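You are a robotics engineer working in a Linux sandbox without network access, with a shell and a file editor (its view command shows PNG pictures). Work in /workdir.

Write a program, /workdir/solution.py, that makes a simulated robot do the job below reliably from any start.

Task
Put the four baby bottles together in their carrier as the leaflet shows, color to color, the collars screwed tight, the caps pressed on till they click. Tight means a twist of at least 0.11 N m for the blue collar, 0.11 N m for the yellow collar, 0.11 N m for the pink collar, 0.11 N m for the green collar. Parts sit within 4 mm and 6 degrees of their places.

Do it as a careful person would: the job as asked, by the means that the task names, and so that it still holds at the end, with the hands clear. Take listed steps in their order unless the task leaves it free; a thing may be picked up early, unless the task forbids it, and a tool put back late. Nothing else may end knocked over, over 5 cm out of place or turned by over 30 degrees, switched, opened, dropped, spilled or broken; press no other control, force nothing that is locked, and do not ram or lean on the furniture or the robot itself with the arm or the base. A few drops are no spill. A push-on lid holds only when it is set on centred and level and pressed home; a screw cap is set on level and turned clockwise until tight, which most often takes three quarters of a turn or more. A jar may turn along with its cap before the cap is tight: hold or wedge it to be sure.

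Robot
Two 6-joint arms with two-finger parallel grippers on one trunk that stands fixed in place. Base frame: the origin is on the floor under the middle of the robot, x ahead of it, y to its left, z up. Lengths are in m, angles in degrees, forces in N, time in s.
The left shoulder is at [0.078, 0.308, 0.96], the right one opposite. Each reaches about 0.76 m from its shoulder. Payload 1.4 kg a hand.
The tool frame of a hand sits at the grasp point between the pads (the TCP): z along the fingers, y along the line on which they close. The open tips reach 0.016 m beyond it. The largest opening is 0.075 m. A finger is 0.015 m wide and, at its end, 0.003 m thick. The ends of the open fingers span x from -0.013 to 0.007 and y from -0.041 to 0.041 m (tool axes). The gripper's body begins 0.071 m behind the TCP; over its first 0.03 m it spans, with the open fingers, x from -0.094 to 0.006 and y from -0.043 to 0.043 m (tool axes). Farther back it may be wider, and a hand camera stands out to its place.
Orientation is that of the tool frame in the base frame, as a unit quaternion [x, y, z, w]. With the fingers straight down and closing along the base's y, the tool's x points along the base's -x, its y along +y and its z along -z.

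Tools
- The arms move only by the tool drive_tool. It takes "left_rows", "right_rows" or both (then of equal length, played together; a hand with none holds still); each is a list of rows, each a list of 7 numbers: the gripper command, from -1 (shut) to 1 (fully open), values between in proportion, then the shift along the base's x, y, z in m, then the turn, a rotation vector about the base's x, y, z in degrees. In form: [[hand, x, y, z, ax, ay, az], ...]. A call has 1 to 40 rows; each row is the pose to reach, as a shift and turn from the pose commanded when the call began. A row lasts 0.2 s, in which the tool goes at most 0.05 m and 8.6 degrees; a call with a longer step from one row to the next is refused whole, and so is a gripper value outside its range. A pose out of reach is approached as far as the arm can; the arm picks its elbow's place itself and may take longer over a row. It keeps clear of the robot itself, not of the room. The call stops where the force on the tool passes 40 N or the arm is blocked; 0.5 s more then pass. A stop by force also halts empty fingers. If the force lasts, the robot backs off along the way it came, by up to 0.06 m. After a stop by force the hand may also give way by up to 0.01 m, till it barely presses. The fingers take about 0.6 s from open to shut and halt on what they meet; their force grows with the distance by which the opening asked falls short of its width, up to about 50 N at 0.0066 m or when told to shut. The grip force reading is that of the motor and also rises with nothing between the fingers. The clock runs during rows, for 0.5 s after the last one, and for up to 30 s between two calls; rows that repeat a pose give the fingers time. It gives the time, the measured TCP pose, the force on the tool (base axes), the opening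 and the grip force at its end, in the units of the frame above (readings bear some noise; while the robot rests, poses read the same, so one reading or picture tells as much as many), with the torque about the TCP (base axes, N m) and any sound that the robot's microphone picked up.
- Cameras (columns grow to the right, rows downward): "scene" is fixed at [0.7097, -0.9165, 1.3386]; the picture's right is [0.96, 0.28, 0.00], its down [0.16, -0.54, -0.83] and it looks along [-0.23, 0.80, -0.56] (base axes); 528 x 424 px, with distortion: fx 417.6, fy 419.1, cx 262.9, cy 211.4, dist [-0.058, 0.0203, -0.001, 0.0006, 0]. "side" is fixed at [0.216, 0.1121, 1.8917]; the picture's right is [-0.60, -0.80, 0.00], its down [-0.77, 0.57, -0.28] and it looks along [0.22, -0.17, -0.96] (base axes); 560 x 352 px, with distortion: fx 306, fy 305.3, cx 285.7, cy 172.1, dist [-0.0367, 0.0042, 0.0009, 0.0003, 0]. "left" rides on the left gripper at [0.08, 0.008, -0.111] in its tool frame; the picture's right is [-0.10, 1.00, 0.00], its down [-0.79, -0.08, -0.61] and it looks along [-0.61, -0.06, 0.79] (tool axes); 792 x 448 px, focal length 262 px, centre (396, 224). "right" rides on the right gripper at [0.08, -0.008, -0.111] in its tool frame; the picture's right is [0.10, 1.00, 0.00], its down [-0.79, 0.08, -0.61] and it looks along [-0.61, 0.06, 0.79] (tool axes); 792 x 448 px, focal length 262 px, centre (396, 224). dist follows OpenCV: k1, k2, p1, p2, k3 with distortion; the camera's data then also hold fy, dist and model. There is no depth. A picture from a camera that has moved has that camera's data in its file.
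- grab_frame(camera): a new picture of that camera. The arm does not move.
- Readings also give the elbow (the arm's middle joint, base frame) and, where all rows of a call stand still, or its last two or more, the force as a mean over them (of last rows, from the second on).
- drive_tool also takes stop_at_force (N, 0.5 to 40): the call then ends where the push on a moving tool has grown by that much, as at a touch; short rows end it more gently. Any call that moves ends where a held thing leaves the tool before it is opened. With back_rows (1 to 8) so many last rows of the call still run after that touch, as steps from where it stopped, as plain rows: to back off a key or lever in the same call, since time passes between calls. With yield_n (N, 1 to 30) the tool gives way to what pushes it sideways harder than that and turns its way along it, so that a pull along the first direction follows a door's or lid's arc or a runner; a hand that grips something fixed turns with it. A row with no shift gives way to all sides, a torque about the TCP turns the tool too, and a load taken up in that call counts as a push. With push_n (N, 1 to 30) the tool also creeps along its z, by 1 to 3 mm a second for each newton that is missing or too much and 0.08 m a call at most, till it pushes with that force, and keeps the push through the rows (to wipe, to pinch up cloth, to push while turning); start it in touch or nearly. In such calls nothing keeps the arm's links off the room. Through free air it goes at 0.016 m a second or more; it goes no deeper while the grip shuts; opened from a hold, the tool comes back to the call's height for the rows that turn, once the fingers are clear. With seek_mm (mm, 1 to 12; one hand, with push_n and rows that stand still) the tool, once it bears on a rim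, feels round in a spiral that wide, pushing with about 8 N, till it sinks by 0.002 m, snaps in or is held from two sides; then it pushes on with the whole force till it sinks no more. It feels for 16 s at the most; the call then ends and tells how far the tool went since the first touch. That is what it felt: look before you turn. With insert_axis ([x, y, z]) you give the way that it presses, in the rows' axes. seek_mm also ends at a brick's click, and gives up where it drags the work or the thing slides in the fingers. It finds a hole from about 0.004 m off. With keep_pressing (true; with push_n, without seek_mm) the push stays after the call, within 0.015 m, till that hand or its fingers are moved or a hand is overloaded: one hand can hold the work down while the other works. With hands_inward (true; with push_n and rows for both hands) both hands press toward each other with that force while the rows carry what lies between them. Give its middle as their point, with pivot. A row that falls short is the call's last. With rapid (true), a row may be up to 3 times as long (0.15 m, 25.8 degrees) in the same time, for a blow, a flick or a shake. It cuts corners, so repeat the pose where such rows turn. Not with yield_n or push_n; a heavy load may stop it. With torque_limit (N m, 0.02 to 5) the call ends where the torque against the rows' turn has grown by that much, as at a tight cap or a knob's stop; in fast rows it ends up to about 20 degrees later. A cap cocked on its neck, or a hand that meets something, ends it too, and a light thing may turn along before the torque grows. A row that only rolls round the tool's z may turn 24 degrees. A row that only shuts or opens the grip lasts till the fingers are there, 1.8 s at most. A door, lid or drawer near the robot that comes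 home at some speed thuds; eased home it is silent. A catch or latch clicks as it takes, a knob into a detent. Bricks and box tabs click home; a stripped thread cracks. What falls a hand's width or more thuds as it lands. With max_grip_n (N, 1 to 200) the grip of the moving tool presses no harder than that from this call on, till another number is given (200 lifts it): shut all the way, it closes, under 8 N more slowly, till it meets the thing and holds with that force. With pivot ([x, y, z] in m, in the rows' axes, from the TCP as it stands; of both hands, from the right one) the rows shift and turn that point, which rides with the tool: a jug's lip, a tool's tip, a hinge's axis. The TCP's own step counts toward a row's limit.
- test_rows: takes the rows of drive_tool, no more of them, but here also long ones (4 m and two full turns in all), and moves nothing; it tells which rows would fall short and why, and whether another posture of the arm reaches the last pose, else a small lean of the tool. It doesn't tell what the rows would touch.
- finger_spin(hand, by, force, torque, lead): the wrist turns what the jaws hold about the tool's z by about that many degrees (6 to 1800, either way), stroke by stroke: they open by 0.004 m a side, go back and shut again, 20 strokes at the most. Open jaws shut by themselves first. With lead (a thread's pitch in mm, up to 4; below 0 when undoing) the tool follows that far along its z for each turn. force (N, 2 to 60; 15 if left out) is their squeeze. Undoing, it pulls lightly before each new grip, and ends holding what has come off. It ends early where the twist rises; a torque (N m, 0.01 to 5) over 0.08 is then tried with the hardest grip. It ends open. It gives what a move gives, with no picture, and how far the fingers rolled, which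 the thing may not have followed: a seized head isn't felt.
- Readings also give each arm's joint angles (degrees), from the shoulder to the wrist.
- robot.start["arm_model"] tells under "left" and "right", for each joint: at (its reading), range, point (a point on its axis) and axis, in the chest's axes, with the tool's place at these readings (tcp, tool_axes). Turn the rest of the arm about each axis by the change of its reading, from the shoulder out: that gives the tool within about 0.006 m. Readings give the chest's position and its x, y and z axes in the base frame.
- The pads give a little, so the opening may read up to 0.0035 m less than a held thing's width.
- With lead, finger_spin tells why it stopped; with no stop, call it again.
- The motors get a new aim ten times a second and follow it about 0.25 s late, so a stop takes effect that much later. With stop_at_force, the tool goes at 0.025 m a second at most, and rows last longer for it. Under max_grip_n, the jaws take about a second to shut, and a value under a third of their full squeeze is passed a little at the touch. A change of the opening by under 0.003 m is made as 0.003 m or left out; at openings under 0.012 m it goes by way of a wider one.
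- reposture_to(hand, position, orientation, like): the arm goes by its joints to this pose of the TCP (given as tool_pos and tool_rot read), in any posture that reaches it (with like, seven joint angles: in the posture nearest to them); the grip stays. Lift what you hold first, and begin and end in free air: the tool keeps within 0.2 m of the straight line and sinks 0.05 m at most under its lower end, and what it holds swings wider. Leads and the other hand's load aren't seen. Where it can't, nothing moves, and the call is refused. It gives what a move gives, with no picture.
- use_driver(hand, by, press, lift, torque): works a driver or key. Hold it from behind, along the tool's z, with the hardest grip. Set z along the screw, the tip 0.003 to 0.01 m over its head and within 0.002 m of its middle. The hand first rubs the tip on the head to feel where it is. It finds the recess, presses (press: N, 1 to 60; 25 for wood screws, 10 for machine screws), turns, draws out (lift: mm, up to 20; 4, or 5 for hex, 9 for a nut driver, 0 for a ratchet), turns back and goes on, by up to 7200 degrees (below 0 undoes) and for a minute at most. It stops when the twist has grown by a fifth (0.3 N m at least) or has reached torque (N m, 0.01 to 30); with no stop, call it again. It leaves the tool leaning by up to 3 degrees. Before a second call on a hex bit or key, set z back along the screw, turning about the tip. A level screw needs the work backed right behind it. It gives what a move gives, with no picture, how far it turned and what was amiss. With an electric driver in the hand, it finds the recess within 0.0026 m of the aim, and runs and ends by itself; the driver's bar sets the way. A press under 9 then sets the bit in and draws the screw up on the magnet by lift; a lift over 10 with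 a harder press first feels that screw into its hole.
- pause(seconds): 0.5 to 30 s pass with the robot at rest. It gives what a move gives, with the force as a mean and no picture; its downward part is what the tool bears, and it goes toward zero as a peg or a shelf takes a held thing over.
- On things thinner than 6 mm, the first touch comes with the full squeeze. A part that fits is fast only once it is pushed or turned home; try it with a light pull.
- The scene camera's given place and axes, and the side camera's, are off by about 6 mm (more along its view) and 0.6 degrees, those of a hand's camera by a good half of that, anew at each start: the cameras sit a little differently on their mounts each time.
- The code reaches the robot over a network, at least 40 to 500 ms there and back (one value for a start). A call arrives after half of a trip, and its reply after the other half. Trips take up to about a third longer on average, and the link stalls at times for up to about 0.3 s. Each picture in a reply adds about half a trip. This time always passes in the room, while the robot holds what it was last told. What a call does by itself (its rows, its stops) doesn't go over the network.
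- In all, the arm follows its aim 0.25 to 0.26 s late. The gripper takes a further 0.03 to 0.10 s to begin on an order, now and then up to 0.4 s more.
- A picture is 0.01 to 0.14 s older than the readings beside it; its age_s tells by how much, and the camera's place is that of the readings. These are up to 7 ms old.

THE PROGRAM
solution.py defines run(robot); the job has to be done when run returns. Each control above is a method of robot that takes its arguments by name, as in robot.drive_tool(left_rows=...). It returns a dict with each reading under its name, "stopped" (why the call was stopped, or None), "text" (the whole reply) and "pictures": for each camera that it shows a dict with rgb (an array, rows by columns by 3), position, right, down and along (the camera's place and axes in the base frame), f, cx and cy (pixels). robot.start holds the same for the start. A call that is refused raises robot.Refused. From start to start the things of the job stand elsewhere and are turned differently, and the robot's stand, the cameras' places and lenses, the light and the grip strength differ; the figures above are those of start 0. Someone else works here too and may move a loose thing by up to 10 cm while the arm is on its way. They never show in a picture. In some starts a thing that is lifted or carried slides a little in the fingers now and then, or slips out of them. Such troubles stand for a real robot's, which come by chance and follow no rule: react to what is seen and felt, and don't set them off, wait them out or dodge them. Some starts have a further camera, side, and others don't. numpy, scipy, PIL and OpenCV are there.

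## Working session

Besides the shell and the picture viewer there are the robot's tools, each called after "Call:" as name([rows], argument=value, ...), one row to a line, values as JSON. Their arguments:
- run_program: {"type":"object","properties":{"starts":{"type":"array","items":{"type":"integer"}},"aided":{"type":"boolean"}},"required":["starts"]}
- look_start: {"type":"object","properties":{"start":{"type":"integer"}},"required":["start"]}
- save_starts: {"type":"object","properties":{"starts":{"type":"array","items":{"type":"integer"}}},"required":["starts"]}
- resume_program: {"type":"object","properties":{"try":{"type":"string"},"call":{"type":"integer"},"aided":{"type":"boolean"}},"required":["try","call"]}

Start 0 reads:
time_s: 0.0
left_tool_pos: [0.2857, 0.4287, 0.989]
left_tool_rot: [-0.002, 1.0, 0.006, -0.001]
left_ft_force: [-0.4, 0.3, -0.6]
left_moment: [0.02, 0.01, 0.0]
left_gripper_width: 0.075
left_grasp_force: 0.1
left_joint angles: [-25.2, 5.6, 0.0, 96.7, 77.5, 90.7, -24.9]
left_elbow: [0.102, 0.3191, 1.2229]
right_tool_pos: [0.2367, -0.497, 0.9606]
right_tool_rot: [0.003, 1.0, -0.006, 0.0]
right_ft_force: [-0.2, 0.2, -0.4]
right_moment: [0.02, -0.01, 0.0]
right_gripper_width: 0.075
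right_grasp_force: 0.1
right_joint angles: [-41.5, 4.9, 0.0, 103.9, 70.7, 90.6, -41.2]
right_elbow: [0.092, -0.328, 1.2232]
chest position: [-0.0001, 0.0, 0.9597]
chest axes: [[1.0, 0.0, 0.0], [0.0, 1.0, 0.0], [0.0, 0.0, 1.0]]
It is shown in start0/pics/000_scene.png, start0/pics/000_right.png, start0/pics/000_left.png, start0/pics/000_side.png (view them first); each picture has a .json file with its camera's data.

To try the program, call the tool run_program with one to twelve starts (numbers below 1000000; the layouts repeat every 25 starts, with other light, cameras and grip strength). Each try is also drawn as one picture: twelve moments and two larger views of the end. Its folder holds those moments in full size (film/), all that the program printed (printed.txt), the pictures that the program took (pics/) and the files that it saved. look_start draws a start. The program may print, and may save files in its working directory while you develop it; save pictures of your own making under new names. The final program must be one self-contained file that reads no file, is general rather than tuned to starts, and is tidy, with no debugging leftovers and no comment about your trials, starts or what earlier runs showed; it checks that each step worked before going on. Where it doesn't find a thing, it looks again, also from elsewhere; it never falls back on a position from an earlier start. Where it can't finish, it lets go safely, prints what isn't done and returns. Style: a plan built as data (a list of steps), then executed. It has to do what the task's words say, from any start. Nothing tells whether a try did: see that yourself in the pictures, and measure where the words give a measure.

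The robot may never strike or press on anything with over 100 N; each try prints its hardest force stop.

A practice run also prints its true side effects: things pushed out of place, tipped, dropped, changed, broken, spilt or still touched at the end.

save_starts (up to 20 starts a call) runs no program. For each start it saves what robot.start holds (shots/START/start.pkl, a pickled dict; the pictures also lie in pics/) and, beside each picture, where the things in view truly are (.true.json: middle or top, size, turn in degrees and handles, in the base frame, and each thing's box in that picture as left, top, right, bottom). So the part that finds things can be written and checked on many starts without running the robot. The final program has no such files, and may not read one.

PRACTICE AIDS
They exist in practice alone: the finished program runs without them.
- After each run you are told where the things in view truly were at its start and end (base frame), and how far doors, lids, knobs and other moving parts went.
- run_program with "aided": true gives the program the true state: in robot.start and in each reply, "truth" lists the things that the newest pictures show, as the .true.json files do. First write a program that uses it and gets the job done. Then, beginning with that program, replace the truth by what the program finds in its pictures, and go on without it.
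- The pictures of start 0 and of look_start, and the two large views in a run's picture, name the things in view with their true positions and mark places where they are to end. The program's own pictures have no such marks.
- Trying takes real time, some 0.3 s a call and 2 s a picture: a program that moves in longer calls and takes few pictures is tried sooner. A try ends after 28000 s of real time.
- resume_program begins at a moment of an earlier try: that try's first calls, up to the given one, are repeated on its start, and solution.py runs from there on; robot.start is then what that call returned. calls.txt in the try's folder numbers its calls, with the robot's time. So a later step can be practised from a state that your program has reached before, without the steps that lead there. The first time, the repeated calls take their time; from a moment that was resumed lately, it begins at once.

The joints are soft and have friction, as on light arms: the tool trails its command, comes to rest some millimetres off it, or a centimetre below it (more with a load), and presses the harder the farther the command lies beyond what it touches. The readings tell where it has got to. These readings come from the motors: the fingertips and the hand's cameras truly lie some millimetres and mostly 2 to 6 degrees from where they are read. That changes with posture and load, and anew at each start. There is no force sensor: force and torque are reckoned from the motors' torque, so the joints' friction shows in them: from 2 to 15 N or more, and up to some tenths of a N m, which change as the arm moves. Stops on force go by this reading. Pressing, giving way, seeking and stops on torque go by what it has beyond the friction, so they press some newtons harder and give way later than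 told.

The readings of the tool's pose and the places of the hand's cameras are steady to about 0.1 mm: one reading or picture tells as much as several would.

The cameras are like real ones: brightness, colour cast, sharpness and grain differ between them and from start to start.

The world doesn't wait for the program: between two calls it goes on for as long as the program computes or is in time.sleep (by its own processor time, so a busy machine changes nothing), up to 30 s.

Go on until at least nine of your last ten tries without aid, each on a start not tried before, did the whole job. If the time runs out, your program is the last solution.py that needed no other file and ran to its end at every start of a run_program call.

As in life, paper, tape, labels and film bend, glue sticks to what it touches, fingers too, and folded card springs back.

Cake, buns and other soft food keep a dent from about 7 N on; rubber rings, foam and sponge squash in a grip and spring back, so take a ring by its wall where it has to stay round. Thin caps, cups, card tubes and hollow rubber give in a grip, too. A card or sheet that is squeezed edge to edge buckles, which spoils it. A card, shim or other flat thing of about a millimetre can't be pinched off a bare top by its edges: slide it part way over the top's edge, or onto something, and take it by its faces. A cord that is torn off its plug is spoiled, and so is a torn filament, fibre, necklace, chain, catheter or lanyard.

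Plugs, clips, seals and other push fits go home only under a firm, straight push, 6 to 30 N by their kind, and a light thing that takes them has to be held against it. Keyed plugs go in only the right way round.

```bash
cd /workdir; ls -laR . | head -60; cat start0/pics/*.json; nproc; python3 -c "import cv2, scipy, numpy; print(cv2.__version__, scipy.__version__, numpy.__version__)"
```

```text
.:
total 16
drwxr-xr-x  4 agent agent 4096 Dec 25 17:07 .
drwxr-xr-x 22 root  root  4096 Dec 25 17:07 ..
drwxr-xr-x  2 agent agent 4096 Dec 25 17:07 pics
drwxr-xr-x  3 agent agent 4096 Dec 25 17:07 start0

./pics:
total 8
drwxr-xr-x 2 agent agent 4096 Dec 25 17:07 .
drwxr-xr-x 4 agent agent 4096 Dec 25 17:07 ..

./start0:
total 12
drwxr-xr-x 3 agent agent 4096 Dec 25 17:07 .
drwxr-xr-x 4 agent agent 4096 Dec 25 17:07 ..
drwxr-xr-x 2 agent agent 4096 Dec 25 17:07 pics

./start0/pics:
total 1672
drwxr-xr-x 2 agent agent   4096 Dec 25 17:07 .
drwxr-xr-x 3 agent agent   4096 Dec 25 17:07 ..
-rw-r--r-- 1 agent agent    196 Jan  1  1970 000_left.json
-rw-r--r-- 1 agent agent 531388 Jan  1  1970 000_left.png
-rw-r--r-- 1 agent agent    200 Jan  1  1970 000_right.json
-rw-r--r-- 1 agent agent 509064 Jan  1  1970 000_right.png
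-rw-r--r-- 1 agent agent    272 Jan  1  1970 000_scene.json
-rw-r--r-- 1 agent agent 331027 Jan  1  1970 000_scene.png
-rw-r--r-- 1 agent agent    274 Jan  1  1970 000_side.json
-rw-r--r-- 1 agent agent 310459 Jan  1  1970 000_side.png
{"position": [0.2063, 0.434, 1.0995], "right": [0.0928, 0.9956, 0.0128], "down": [0.7882, -0.0813, 0.61], "along": [0.6085, -0.0464, -0.7922], "f": 261.6, "cx": 396.0, "cy": 224.0, "age_s": 0.025}{"position": [0.1567, -0.5021, 1.0714], "right": [-0.0923, 0.9956, -0.0126], "down": [0.7874, 0.0807, 0.6112], "along": [0.6095, 0.0464, -0.7914], "f": 261.6, "cx": 396.0, "cy": 224.0, "age_s": 0.024}{"position": [0.7097, -0.9165, 1.3386], "right": [0.9597, 0.2811, 0.0], "down": [0.1568, -0.5353, -0.83], "along": [-0.2333, 0.7965, -0.5578], "f": 417.6, "cx": 262.9, "cy": 211.4, "fy": 419.1, "dist": [-0.058, 0.0203, -0.001, 0.0006, 0], "model": "radial", "age_s": 0.07}{"position": [0.216, 0.1121, 1.8917], "right": [-0.5974, -0.802, 0.0], "down": [-0.7707, 0.5741, -0.2766], "along": [0.2218, -0.1652, -0.961], "f": 306.0, "cx": 285.7, "cy": 172.1, "fy": 305.3, "dist": [-0.0367, 0.0042, 0.0009, 0.0003, 0], "model": "radial", "age_s": 0.071}2
4.12.0 1.16.1 2.3.5
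```

View /workdir/start0/pics/000_scene.png

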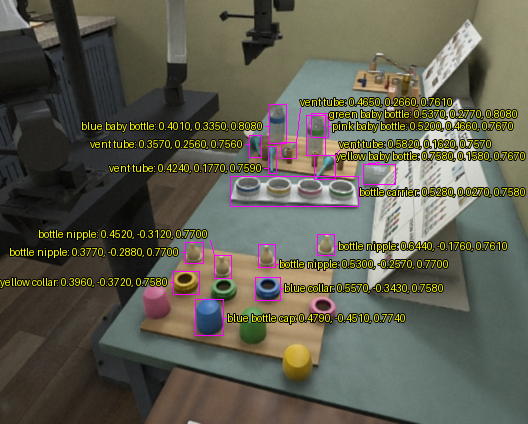

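View /workdir/start0/pics/000_right.png

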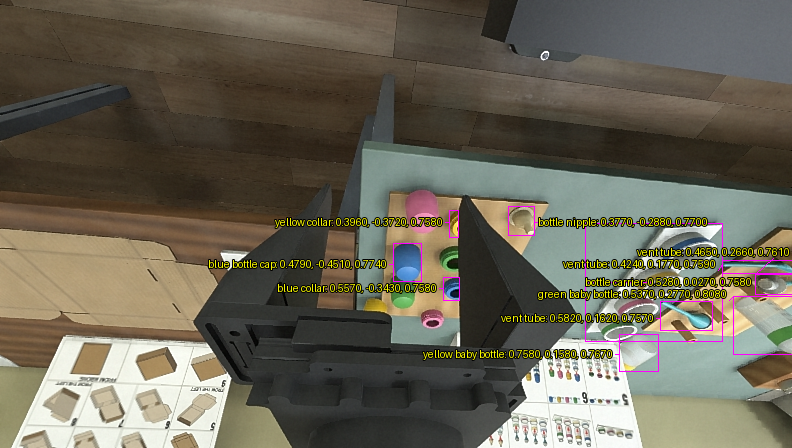

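View /workdir/start0/pics/000_left.png

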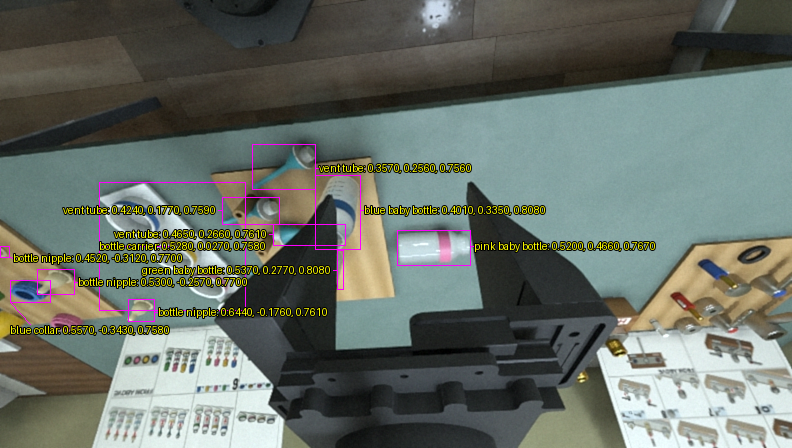

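View /workdir/start0/pics/000_side.png

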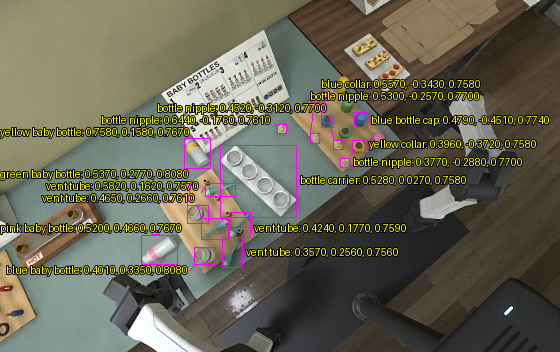

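Call:
save_starts(starts=[0,1,2,3,4,5,6,7,8,9,10,11,12,13,14,15,16,17,18,19])

```text
shots/0: start.pkl, pics/000_scene.true.json, pics/000_right.true.json, pics/000_left.true.json, pics/000_side.true.json
shots/1: start.pkl, pics/000_scene.true.json, pics/000_right.true.json, pics/000_left.true.json, pics/000_side.true.json
shots/2: start.pkl, pics/000_scene.true.json, pics/000_right.true.json, pics/000_left.true.json, pics/000_side.true.json
shots/3: start.pkl, pics/000_scene.true.json, pics/000_right.true.json, pics/000_left.true.json, pics/000_side.true.json
shots/4: start.pkl, pics/000_scene.true.json, pics/000_right.true.json, pics/000_left.true.json, pics/000_side.true.json
shots/5: start.pkl, pics/000_scene.true.json, pics/000_right.true.json, pics/000_left.true.json, pics/000_side.true.json
shots/6: start.pkl, pics/000_scene.true.json, pics/000_right.true.json, pics/000_left.true.json, pics/000_side.true.json
shots/7: start.pkl, pics/000_scene.true.json, pics/000_right.true.json, pics/000_left.true.json, pics/000_side.true.json
shots/8: start.pkl, pics/000_scene.true.json, pics/000_right.true.json, pics/000_left.true.json, pics/000_side.true.json
shots/9: start.pkl, pics/000_scene.true.json, pics/000_right.true.json, pics/000_left.true.json, pics/000_side.true.json
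shots/10: start.pkl, pics/000_scene.true.json, pics/000_right.true.json, pics/000_left.true.json, pics/000_side.true.json
shots/11: start.pkl, pics/000_scene.true.json, pics/000_right.true.json, pics/000_left.true.json, pics/000_side.true.json
shots/12: start.pkl, pics/000_scene.true.json, pics/000_right.true.json, pics/000_left.true.json, pics/000_side.true.json
shots/13: start.pkl, pics/000_scene.true.json, pics/000_right.true.json, pics/000_left.true.json, pics/000_side.true.json
shots/14: start.pkl, pics/000_scene.true.json, pics/000_right.true.json, pics/000_left.true.json, pics/000_side.true.json
shots/15: start.pkl, pics/000_scene.true.json, pics/000_right.true.json, pics/000_left.true.json, pics/000_side.true.json
shots/16: start.pkl, pics/000_scene.true.json, pics/000_right.true.json, pics/000_left.true.json, pics/000_side.true.json
shots/17: start.pkl, pics/000_scene.true.json, pics/000_right.true.json, pics/000_left.true.json, pics/000_side.true.json
shots/18: start.pkl, pics/000_scene.true.json, pics/000_right.true.json, pics/000_left.true.json, pics/000_side.true.json
shots/19: start.pkl, pics/000_scene.true.json, pics/000_right.true.json, pics/000_left.true.json, pics/000_side.true.json
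```

```bash
cd /workdir; ls -R shots/0; cat shots/0/pics/000_scene.true.json; echo; python3 -c "
import pickle
s=pickle.load(open('shots/0/start.pkl','rb'))
for k,v in s.items():
    if k=='pictures':
        for c,p in v.items(): print(c,{a:(b if a!='rgb' else b.shape) for a,b in p.items()})
    else: print(k,repr(v))
"; free -g; pip list 2>/dev/null; which gcc g++ cc
```

```text
shots/0:
pics
start.pkl

shots/0/pics:
000_left.json
000_left.png
000_left.true.json
000_right.json
000_right.png
000_right.true.json
000_scene.json
000_scene.png
000_scene.true.json
000_side.json
000_side.png
000_side.true.json
{"time_s": 0.0, "things": [{"name": "bottle carrier", "centre": [0.528, 0.027, 0.758], "size": [0.33, 0.09, 0.036], "yaw": 11.0, "tilt": 0, "foot_top_z": [0.74, 0.776], "box": [230, 176, 358, 206]}, {"name": "blue baby bottle", "centre": [0.401, 0.335, 0.808], "size": [0.052, 0.053, 0.118], "yaw": -90.0, "tilt": 0, "foot_top_z": [0.749, 0.867], "box": [269, 104, 286, 143]}, {"name": "vent tube", "centre": [0.465, 0.266, 0.761], "size": [0.036, 0.036, 0.114], "yaw": 4.0, "tilt": 82, "foot_top_z": [0.728, 0.794], "box": [281, 142, 296, 158]}, {"name": "bottle nipple", "centre": [0.377, -0.288, 0.77], "size": [0.035, 0.035, 0.042], "yaw": 158.0, "tilt": 0, "foot_top_z": [0.749, 0.791], "box": [185, 242, 203, 263]}, {"name": "yellow baby bottle", "centre": [0.758, 0.158, 0.767], "size": [0.052, 0.053, 0.118], "yaw": 90.0, "tilt": 90, "foot_top_z": [0.738, 0.795], "box": [363, 164, 395, 184]}, {"name": "vent tube", "centre": [0.582, 0.162, 0.757], "size": [0.036, 0.036, 0.114], "yaw": 162.0, "tilt": 77, "foot_top_z": [0.724, 0.79], "box": [314, 155, 335, 179]}, {"name": "bottle nipple", "centre": [0.452, -0.312, 0.77], "size": [0.035, 0.035, 0.042], "yaw": -179.0, "tilt":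 0, "foot_top_z": [0.749, 0.791], "box": [214, 255, 231, 278]}, {"name": "pink baby bottle", "centre": [0.52, 0.466, 0.767], "size": [0.052, 0.053, 0.118], "yaw": 179.0, "tilt": 90, "foot_top_z": [0.732, 0.801], "box": [311, 113, 328, 137]}, {"name": "vent tube", "centre": [0.424, 0.177, 0.759], "size": [0.036, 0.036, 0.114], "yaw": -161.0, "tilt": 80, "foot_top_z": [0.728, 0.79], "box": [268, 146, 276, 173]}, {"name": "bottle nipple", "centre": [0.53, -0.257, 0.77], "size": [0.035, 0.035, 0.042], "yaw": 77.0, "tilt": 0, "foot_top_z": [0.749, 0.791], "box": [258, 244, 275, 267]}, {"name": "green baby bottle", "centre": [0.537, 0.277, 0.808], "size": [0.052, 0.053, 0.118], "yaw": -91.0, "tilt": 0, "foot_top_z": [0.749, 0.867], "box": [306, 115, 325, 155]}, {"name": "vent tube", "centre": [0.357, 0.256, 0.756], "size": [0.036, 0.036, 0.114], "yaw": -156.0, "tilt": 87, "foot_top_z": [0.735, 0.777], "box": [249, 135, 261, 157]}, {"name": "bottle nipple", "centre": [0.644, -0.176, 0.761], "size": [0.035, 0.035, 0.042], "yaw": 90.0, "tilt": 0, "foot_top_z": [0.74, 0.782], "box": [317, 234, 334, 255]}, {"name": "blue collar", "centre": [0.557, -0.343, 0.758], "size": [0.048, 0.049, 0.019], "yaw": -174.0, "tilt": 0, "foot_top_z": [0.749, 0.768], "box": [255, 277, 280, 300]}, {"name": "blue bottle cap", "centre": [0.479, -0.451, 0.774], "size": [0.047, 0.048, 0.05], "yaw": 92.0, "tilt": 0, "foot_top_z": [0.749, 0.799], "box": [195, 299, 223, 335]}, {"name": "yellow collar", "centre": [0.396, -0.372, 0.758], "size": [0.048, 0.049, 0.019], "yaw": 92.0, "tilt": 0, "foot_top_z": [0.749, 0.768], "box": [173, 271, 199, 294]}]}
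stopped None
text 'time_s: 0.0\nleft_tool_pos: [0.2857, 0.4287, 0.989]\nleft_tool_rot: [-0.002, 1.0, 0.006, -0.001]\nleft_ft_force: [-0.4, 0.3, -0.6]\nleft_moment: [0.02, 0.01, 0.0]\nleft_gripper_width: 0.075\nleft_grasp_force: 0.1\nleft_joint angles: [-25.2, 5.6, 0.0, 96.7, 77.5, 90.7, -24.9]\nleft_elbow: [0.102, 0.3191, 1.2229]\nright_tool_pos: [0.2367, -0.497, 0.9606]\nright_tool_rot: [0.003, 1.0, -0.006, 0.0]\nright_ft_force: [-0.2, 0.2, -0.4]\nright_moment: [0.02, -0.01, 0.0]\nright_gripper_width: 0.075\nright_grasp_force: 0.1\nright_joint angles: [-41.5, 4.9, 0.0, 103.9, 70.7, 90.6, -41.2]\nright_elbow: [0.092, -0.328, 1.2232]\nchest position: [-0.0001, 0.0, 0.9597]\nchest axes: [[1.0, 0.0, 0.0], [0.0, 1.0, 0.0], [0.0, 0.0, 1.0]]'
time_s 0.0
left_tool_pos [0.2857, 0.4287, 0.989]
left_tool_rot [-0.002, 1.0, 0.006, -0.001]
left_ft_force [-0.4, 0.3, -0.6]
left_moment [0.02, 0.01, 0.0]
left_gripper_width 0.075
left_grasp_force 0.1
left_joint angles [-25.2, 5.6, 0.0, 96.7, 77.5, 90.7, -24.9]
left_elbow [0.102, 0.3191, 1.2229]
right_tool_pos [0.2367, -0.497, 0.9606]
right_tool_rot [0.003, 1.0, -0.006, 0.0]
right_ft_force [-0.2, 0.2, -0.4]
right_moment [0.02, -0.01, 0.0]
right_gripper_width 0.075
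right_grasp_force 0.1
right_joint angles [-41.5, 4.9, 0.0, 103.9, 70.7, 90.6, -41.2]
right_elbow [0.092, -0.328, 1.2232]
chest position [-0.0001, 0.0, 0.9597]
chest axes [[1.0, 0.0, 0.0], [0.0, 1.0, 0.0], [0.0, 0.0, 1.0]]
scene {'position': array([ 0.7097, -0.9165,  1.3386]), 'right': array([0.9597, 0.2811, 0.    ]), 'down': array([ 0.1568, -0.5353, -0.83  ]), 'along': array([-0.2333,  0.7965, -0.5578]), 'f': 417.6, 'cx': 262.9, 'cy': 211.4, 'fy': 419.1, 'dist': array([-0.058 ,  0.0203, -0.001 ,  0.0006,  0.    ]), 'model': 'radial', 'age_s': 0.07, 'rgb': (424, 528, 3)}
right {'position': array([ 0.1567, -0.5021,  1.0714]), 'right': array([-0.0923,  0.9956, -0.0126]), 'down': array([0.7874, 0.0807, 0.6112]), 'along': array([ 0.6095,  0.0464, -0.7914]), 'f': 261.6, 'cx': 396.0, 'cy': 224.0, 'age_s': 0.024, 'rgb': (448, 792, 3)}
left {'position': array([0.2063, 0.434 , 1.0995]), 'right': array([0.0928, 0.9956, 0.0128]), 'down': array([ 0.7882, -0.0813,  0.61  ]), 'along': array([ 0.6085, -0.0464, -0.7922]), 'f': 261.6, 'cx': 396.0, 'cy': 224.0, 'age_s': 0.025, 'rgb': (448, 792, 3)}
side {'position': array([0.216 , 0.1121, 1.8917]), 'right': array([-0.5974, -0.802 ,  0.    ]), 'down': array([-0.7707,  0.5741, -0.2766]), 'along': array([ 0.2218, -0.1652, -0.961 ]), 'f': 306.0, 'cx': 285.7, 'cy': 172.1, 'fy': 305.3, 'dist': array([-0.0367,  0.0042,  0.0009,  0.0003,  0.    ]), 'model': 'radial', 'age_s': 0.071, 'rgb': (352, 560, 3)}
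arm_model {'left': {'at': [-25.15, 5.63, 0.0, 96.69, 77.46, 90.7, -24.86], 'range': [[-148.0, 173.0], [-88.0, 118.0], [0.0, 0.0], [2.0, 175.0], [-88.0, 88.0], [2.0, 178.0], [-118.0, 118.0]], 'point': [[0.06, 0.3, -0.0409], [0.0781, 0.3085, 0.0], [0.0781, 0.3085, 0.0], [0.1015, 0.3195, 0.2627], [0.3298, 0.4267, 0.2691], [0.3658, 0.4436, 0.1952], [0.33, 0.4272, 0.1598]], 'axis': [[0.0, 0.0, -1.0], [-0.425, 0.9052, 0.0], [0.0, 0.0, 0.0], [-0.425, 0.9052, 0.0], [-0.425, 0.9052, 0.0], [0.9052, 0.425, 0.0038], [0.0018, -0.0127, 0.9999]], 'slides': [False, False, False, False, False, False, False], 'tcp': [0.2857, 0.4287, 0.0289], 'tool_axes': [[-1.0, -0.0052, 0.0017], [-0.0051, 0.9999, 0.0127], [-0.0018, 0.0127, -0.9999]]}, 'right': {'at': [-41.48, 4.91, 0.0, 103.89, 70.7, 90.55, -41.2], 'range': [[-148.0, 173.0], [-88.0, 118.0], [0.0, 0.0], [2.0, 175.0], [-88.0, 88.0], [2.0, 178.0], [-118.0, 118.0]], 'point': [[0.06, -0.3, -0.0409], [0.075, -0.3132, 0.0], [0.075, -0.3132, 0.0], [0.0919, -0.3282, 0.263], [0.2802, -0.4946, 0.2409], [0.3102, -0.5212, 0.1672], [0.2806, -0.4955, 0.1316]], 'axis': [[0.0, 0.0, 1.0], [0.6624, 0.7491, 0.0], [0.0, 0.0, 0.0], [0.6624, 0.7491, 0.0], [0.6624, 0.7491, 0.0], [-0.7491, 0.6624, -0.0086], [0.0, -0.0129, -0.9999]], 'slides': [False, False, False, False, False, False, False], 'tcp': [0.2366, -0.497, 0.0006], 'tool_axes': [[-1.0, 0.0049, -0.0001], [0.0049, 0.9999, -0.0129], [0.0, -0.0129, -0.9999]]}}
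               total        used        free      shared  buff/cache   available
Mem:               3           0           3           0           0           3
Swap:              0           0           0which: no gcc in (/usr/local/sbin:/usr/local/bin:/usr/sbin:/usr/bin:/sbin:/bin)
which: no g++ in (/usr/local/sbin:/usr/local/bin:/usr/sbin:/usr/bin:/sbin:/bin)
which: no cc in (/usr/local/sbin:/usr/local/bin:/usr/sbin:/usr/bin:/sbin:/bin)
```

Call:
save_starts(starts=[20,21,22,23,24])

```text
shots/20: start.pkl, pics/000_scene.true.json, pics/000_right.true.json, pics/000_left.true.json, pics/000_side.true.json
shots/21: start.pkl, pics/000_scene.true.json, pics/000_right.true.json, pics/000_left.true.json, pics/000_side.true.json
shots/22: start.pkl, pics/000_scene.true.json, pics/000_right.true.json, pics/000_left.true.json, pics/000_side.true.json
shots/23: start.pkl, pics/000_scene.true.json, pics/000_right.true.json, pics/000_left.true.json, pics/000_side.true.json
shots/24: start.pkl, pics/000_scene.true.json, pics/000_right.true.json, pics/000_left.true.json, pics/000_side.true.json
```

```bash
cd /workdir; mkdir -p tmp; cat > montage.py <<'E'
import sys, cv2, numpy as np
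def montage(ims, cols):
    h=max(i.shape[0] for i in ims); w=max(i.shape[1] for i in ims)
    rows=(len(ims)+cols-1)//cols
    M=np.zeros((rows*h,cols*w,3),np.uint8)
    for k,i in enumerate(ims):
        r,c=divmod(k,cols); M[r*h:r*h+i.shape[0],c*w:c*w+i.shape[1]]=i
    return M
if __name__=='__main__':
    out=sys.argv[1]; cols=int(sys.argv[2]); sc=float(sys.argv[3])
    ims=[]
    for f in sys.argv[4:]:
        i=cv2.imread(f); i=cv2.resize(i,None,fx=sc,fy=sc,interpolation=cv2.INTER_CUBIC if sc>1 else cv2.INTER_AREA)
        cv2.putText(i,f[-28:],(3,12),0,0.4,(0,255,255),1); ims.append(i)
    cv2.imwrite(out,montage(ims,cols))
E
python3 montage.py tmp/a.png 3 1 shots/{0,1,2,3,4,5,6,7,8}/pics/000_scene.png
python3 montage.py tmp/b.png 1 3 shots/0/pics/000_scene.png
python3 - <<'E'
import pickle,json,numpy as np
for i in range(25):
    s=pickle.load(open(f'shots/{i}/start.pkl','rb'))
    p=s['pictures']
    print(i,list(p),p['scene']['position'],p['scene']['rgb'].shape,p['scene']['f'],p['left']['rgb'].shape,p['left']['f'],s['chest position'],s['left_tool_pos'],s['right_tool_pos'], p['side']['position'] if 'side' in p else None)
E
```

```text
0 ['scene', 'right', 'left', 'side'] [ 0.7097 -0.9165  1.3386] (424, 528, 3) 417.6 (448, 792, 3) 261.6 [-0.0001, 0.0, 0.9597] [0.2857, 0.4287, 0.989] [0.2367, -0.497, 0.9606] [0.216  0.1121 1.8917]
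1 ['scene', 'right', 'left', 'side'] [ 0.0636 -0.9093  1.1077] (424, 528, 3) 482.6 (448, 792, 3) 261.6 [-0.0, 0.0001, 0.9599] [0.2849, 0.4277, 0.9596] [0.3962, -0.2993, 0.9612] [ 0.3746 -0.1672  2.269 ]
2 ['scene', 'right', 'left', 'side'] [0.0913 0.9237 1.3205] (424, 528, 3) 419.3 (448, 792, 3) 261.6 [0.0, 0.0002, 0.9602] [0.3157, 0.1053, 0.9631] [0.397, -0.2986, 0.9623] [-0.0292  0.3527  2.1704]
3 ['scene', 'right', 'left', 'side'] [0.2873 1.08   1.1765] (424, 528, 3) 500.5 (448, 792, 3) 261.6 [0.0001, 0.0002, 0.9599] [0.3126, 0.1133, 0.9885] [0.2582, -0.4694, 1.0034] [0.6072 0.192  1.9767]
4 ['scene', 'right', 'left', 'side'] [-0.0143  1.2114  1.4084] (424, 528, 3) 533.1 (448, 792, 3) 261.6 [-0.0, -0.0002, 0.96] [0.3228, 0.0893, 0.9621] [0.3479, -0.2377, 0.9619] [ 0.5371 -0.4442  2.2063]
5 ['scene', 'right', 'left', 'side'] [ 0.0739 -0.7135  1.2917] (424, 528, 3) 473.7 (448, 792, 3) 261.6 [-0.0001, 0.0001, 0.9601] [0.333, 0.2109, 0.9622] [0.3197, -0.0853, 0.9625] [0.531  0.3508 1.909 ]
6 ['scene', 'right', 'left', 'side'] [-0.2374 -1.1454  1.1595] (424, 528, 3) 533.1 (448, 792, 3) 261.6 [-0.0002, 0.0, 0.96] [0.289, 0.4189, 0.9602] [0.2277, -0.5015, 0.9612] [0.0979 0.0078 1.8695]
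7 ['scene', 'right', 'left', 'side'] [ 0.1627 -1.0273  1.0784] (424, 528, 3) 447.3 (448, 792, 3) 261.6 [0.0001, 0.0, 0.96] [0.3047, 0.3875, 0.9598] [0.3977, -0.2992, 0.9614] [ 0.4731 -0.274   2.2579]
8 ['scene', 'right', 'left', 'side'] [0.0255 1.3967 1.1144] (424, 528, 3) 533.1 (448, 792, 3) 261.6 [0.0001, 0.0001, 0.96] [0.2546, 0.4692, 1.023] [0.3185, -0.0965, 0.9627] [0.5478 0.0308 1.8848]
9 ['scene', 'right', 'left', 'side'] [ 0.     -0.8114  1.1023] (424, 528, 3) 512.4 (448, 792, 3) 261.6 [-0.0001, 0.0, 0.96] [0.2484, 0.4787, 0.9611] [0.2768, -0.4437, 1.0124] [7.4400e-02 1.0000e-03 1.8947e+00]
10 ['scene', 'right', 'left', 'side'] [0.1261 0.9119 1.1753] (424, 528, 3) 503.4 (448, 792, 3) 261.6 [-0.0002, 0.0, 0.9601] [0.2783, 0.1835, 1.0231] [0.2825, -0.4367, 0.9615] [0.1869 0.2685 1.824 ]
11 ['scene', 'right', 'left', 'side'] [ 0.7921 -0.9251  1.2164] (424, 528, 3) 462.0 (448, 792, 3) 261.6 [-0.0, 0.0, 0.9599] [0.2932, 0.4155, 0.9588] [0.2261, -0.5053, 0.9613] [ 0.1662 -0.1421  1.8321]
12 ['scene', 'right', 'left', 'side'] [ 0.0337 -0.8106  1.0966] (424, 528, 3) 507.5 (448, 792, 3) 261.6 [-0.0001, -0.0001, 0.9601] [0.2932, 0.1578, 1.028] [0.2793, -0.4401, 1.0204] [0.1283 0.1771 1.8379]
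13 ['scene', 'right', 'left', 'side'] [ 0.2011 -0.8624  1.2097] (424, 528, 3) 459.7 (448, 792, 3) 261.6 [0.0, 0.0001, 0.9601] [0.305, 0.1387, 0.9625] [0.3106, -0.123, 0.9628] [ 0.4508 -0.0555  2.2884]
14 ['scene', 'right', 'left', 'side'] [0.0471 0.7776 1.2117] (424, 528, 3) 533.1 (448, 792, 3) 261.6 [-0.0001, -0.0, 0.9599] [0.2734, 0.0065, 0.9635] [0.3052, -0.3008, 0.9613] [ 0.6768 -0.1096  1.8311]
15 ['scene', 'right', 'left', 'side'] [0.2221 0.9211 1.1026] (424, 528, 3) 533.1 (448, 792, 3) 261.6 [-0.0002, -0.0, 0.9601] [0.2553, 0.0971, 1.0171] [0.3111, -0.1187, 0.9628] [ 0.5719 -0.1772  1.8371]
16 ['scene', 'right', 'left', 'side'] [0.0845 0.9957 1.2111] (424, 528, 3) 473.4 (448, 792, 3) 261.6 [0.0, -0.0, 0.9601] [0.3224, 0.0816, 0.9634] [0.3242, -0.2238, 0.9997] [0.5023 0.3401 1.9112]
17 ['scene', 'right', 'left', 'side'] [0.0754 0.8834 1.3178] (424, 528, 3) 489.9 (448, 792, 3) 261.6 [-0.0001, -0.0001, 0.9599] [0.3041, 0.1396, 0.9989] [0.3493, -0.1817, 0.9625] [0.6887 0.1536 1.8293]
18 ['scene', 'right', 'left', 'side'] [ 0.614  -0.866   1.2519] (424, 528, 3) 456.2 (448, 792, 3) 261.6 [-0.0, 0.0001, 0.96] [0.3088, 0.1215, 0.9631] [0.3049, -0.2979, 0.9622] [-0.3344 -1.0561  2.0292]
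19 ['scene', 'right', 'left', 'side'] [ 0.7056 -1.0654  1.1606] (424, 528, 3) 463.0 (448, 792, 3) 261.6 [0.0, 0.0, 0.9599] [0.2757, -0.0049, 0.9822] [0.2434, -0.6012, 0.9619] [ 0.2532 -0.0785  1.9484]
20 ['scene', 'right', 'left', 'side'] [0.7449 0.8974 1.2617] (424, 528, 3) 513.3 (448, 792, 3) 261.6 [0.0, 0.0001, 0.96] [0.2745, 0.4442, 1.0051] [0.3055, -0.3016, 1.0054] [0.0488 0.0089 1.8593]
21 ['scene', 'right', 'left', 'side'] [0.0014 0.9747 1.1736] (424, 528, 3) 533.1 (448, 792, 3) 261.6 [-0.0001, 0.0001, 0.9599] [0.3066, 0.1245, 0.9627] [0.2663, -0.4608, 0.9603] [0.637  0.04   1.9313]
22 ['scene', 'right', 'left', 'side'] [-0.1018 -1.1953  1.3081] (424, 528, 3) 533.1 (448, 792, 3) 261.6 [-0.0001, 0.0, 0.96] [0.2917, 0.416, 0.9602] [0.3119, -0.2415, 0.9623] [ 0.07   -0.2973  2.2136]
23 ['scene', 'right', 'left', 'side'] [ 0.8108 -0.8515  1.3197] (424, 528, 3) 442.3 (448, 792, 3) 261.6 [-0.0, -0.0, 0.96] [0.264, 0.0662, 1.0065] [0.2243, -0.5042, 0.9618] [0.0463 0.0494 2.0246]
24 ['scene', 'right', 'left', 'side'] [ 0.1828 -1.0126  1.1097] (424, 528, 3) 514.3 (448, 792, 3) 261.6 [-0.0001, 0.0, 0.9599] [0.2952, 0.4091, 0.9614] [0.2194, -0.5086, 1.0038] [0.1365 0.0747 1.8811]
```

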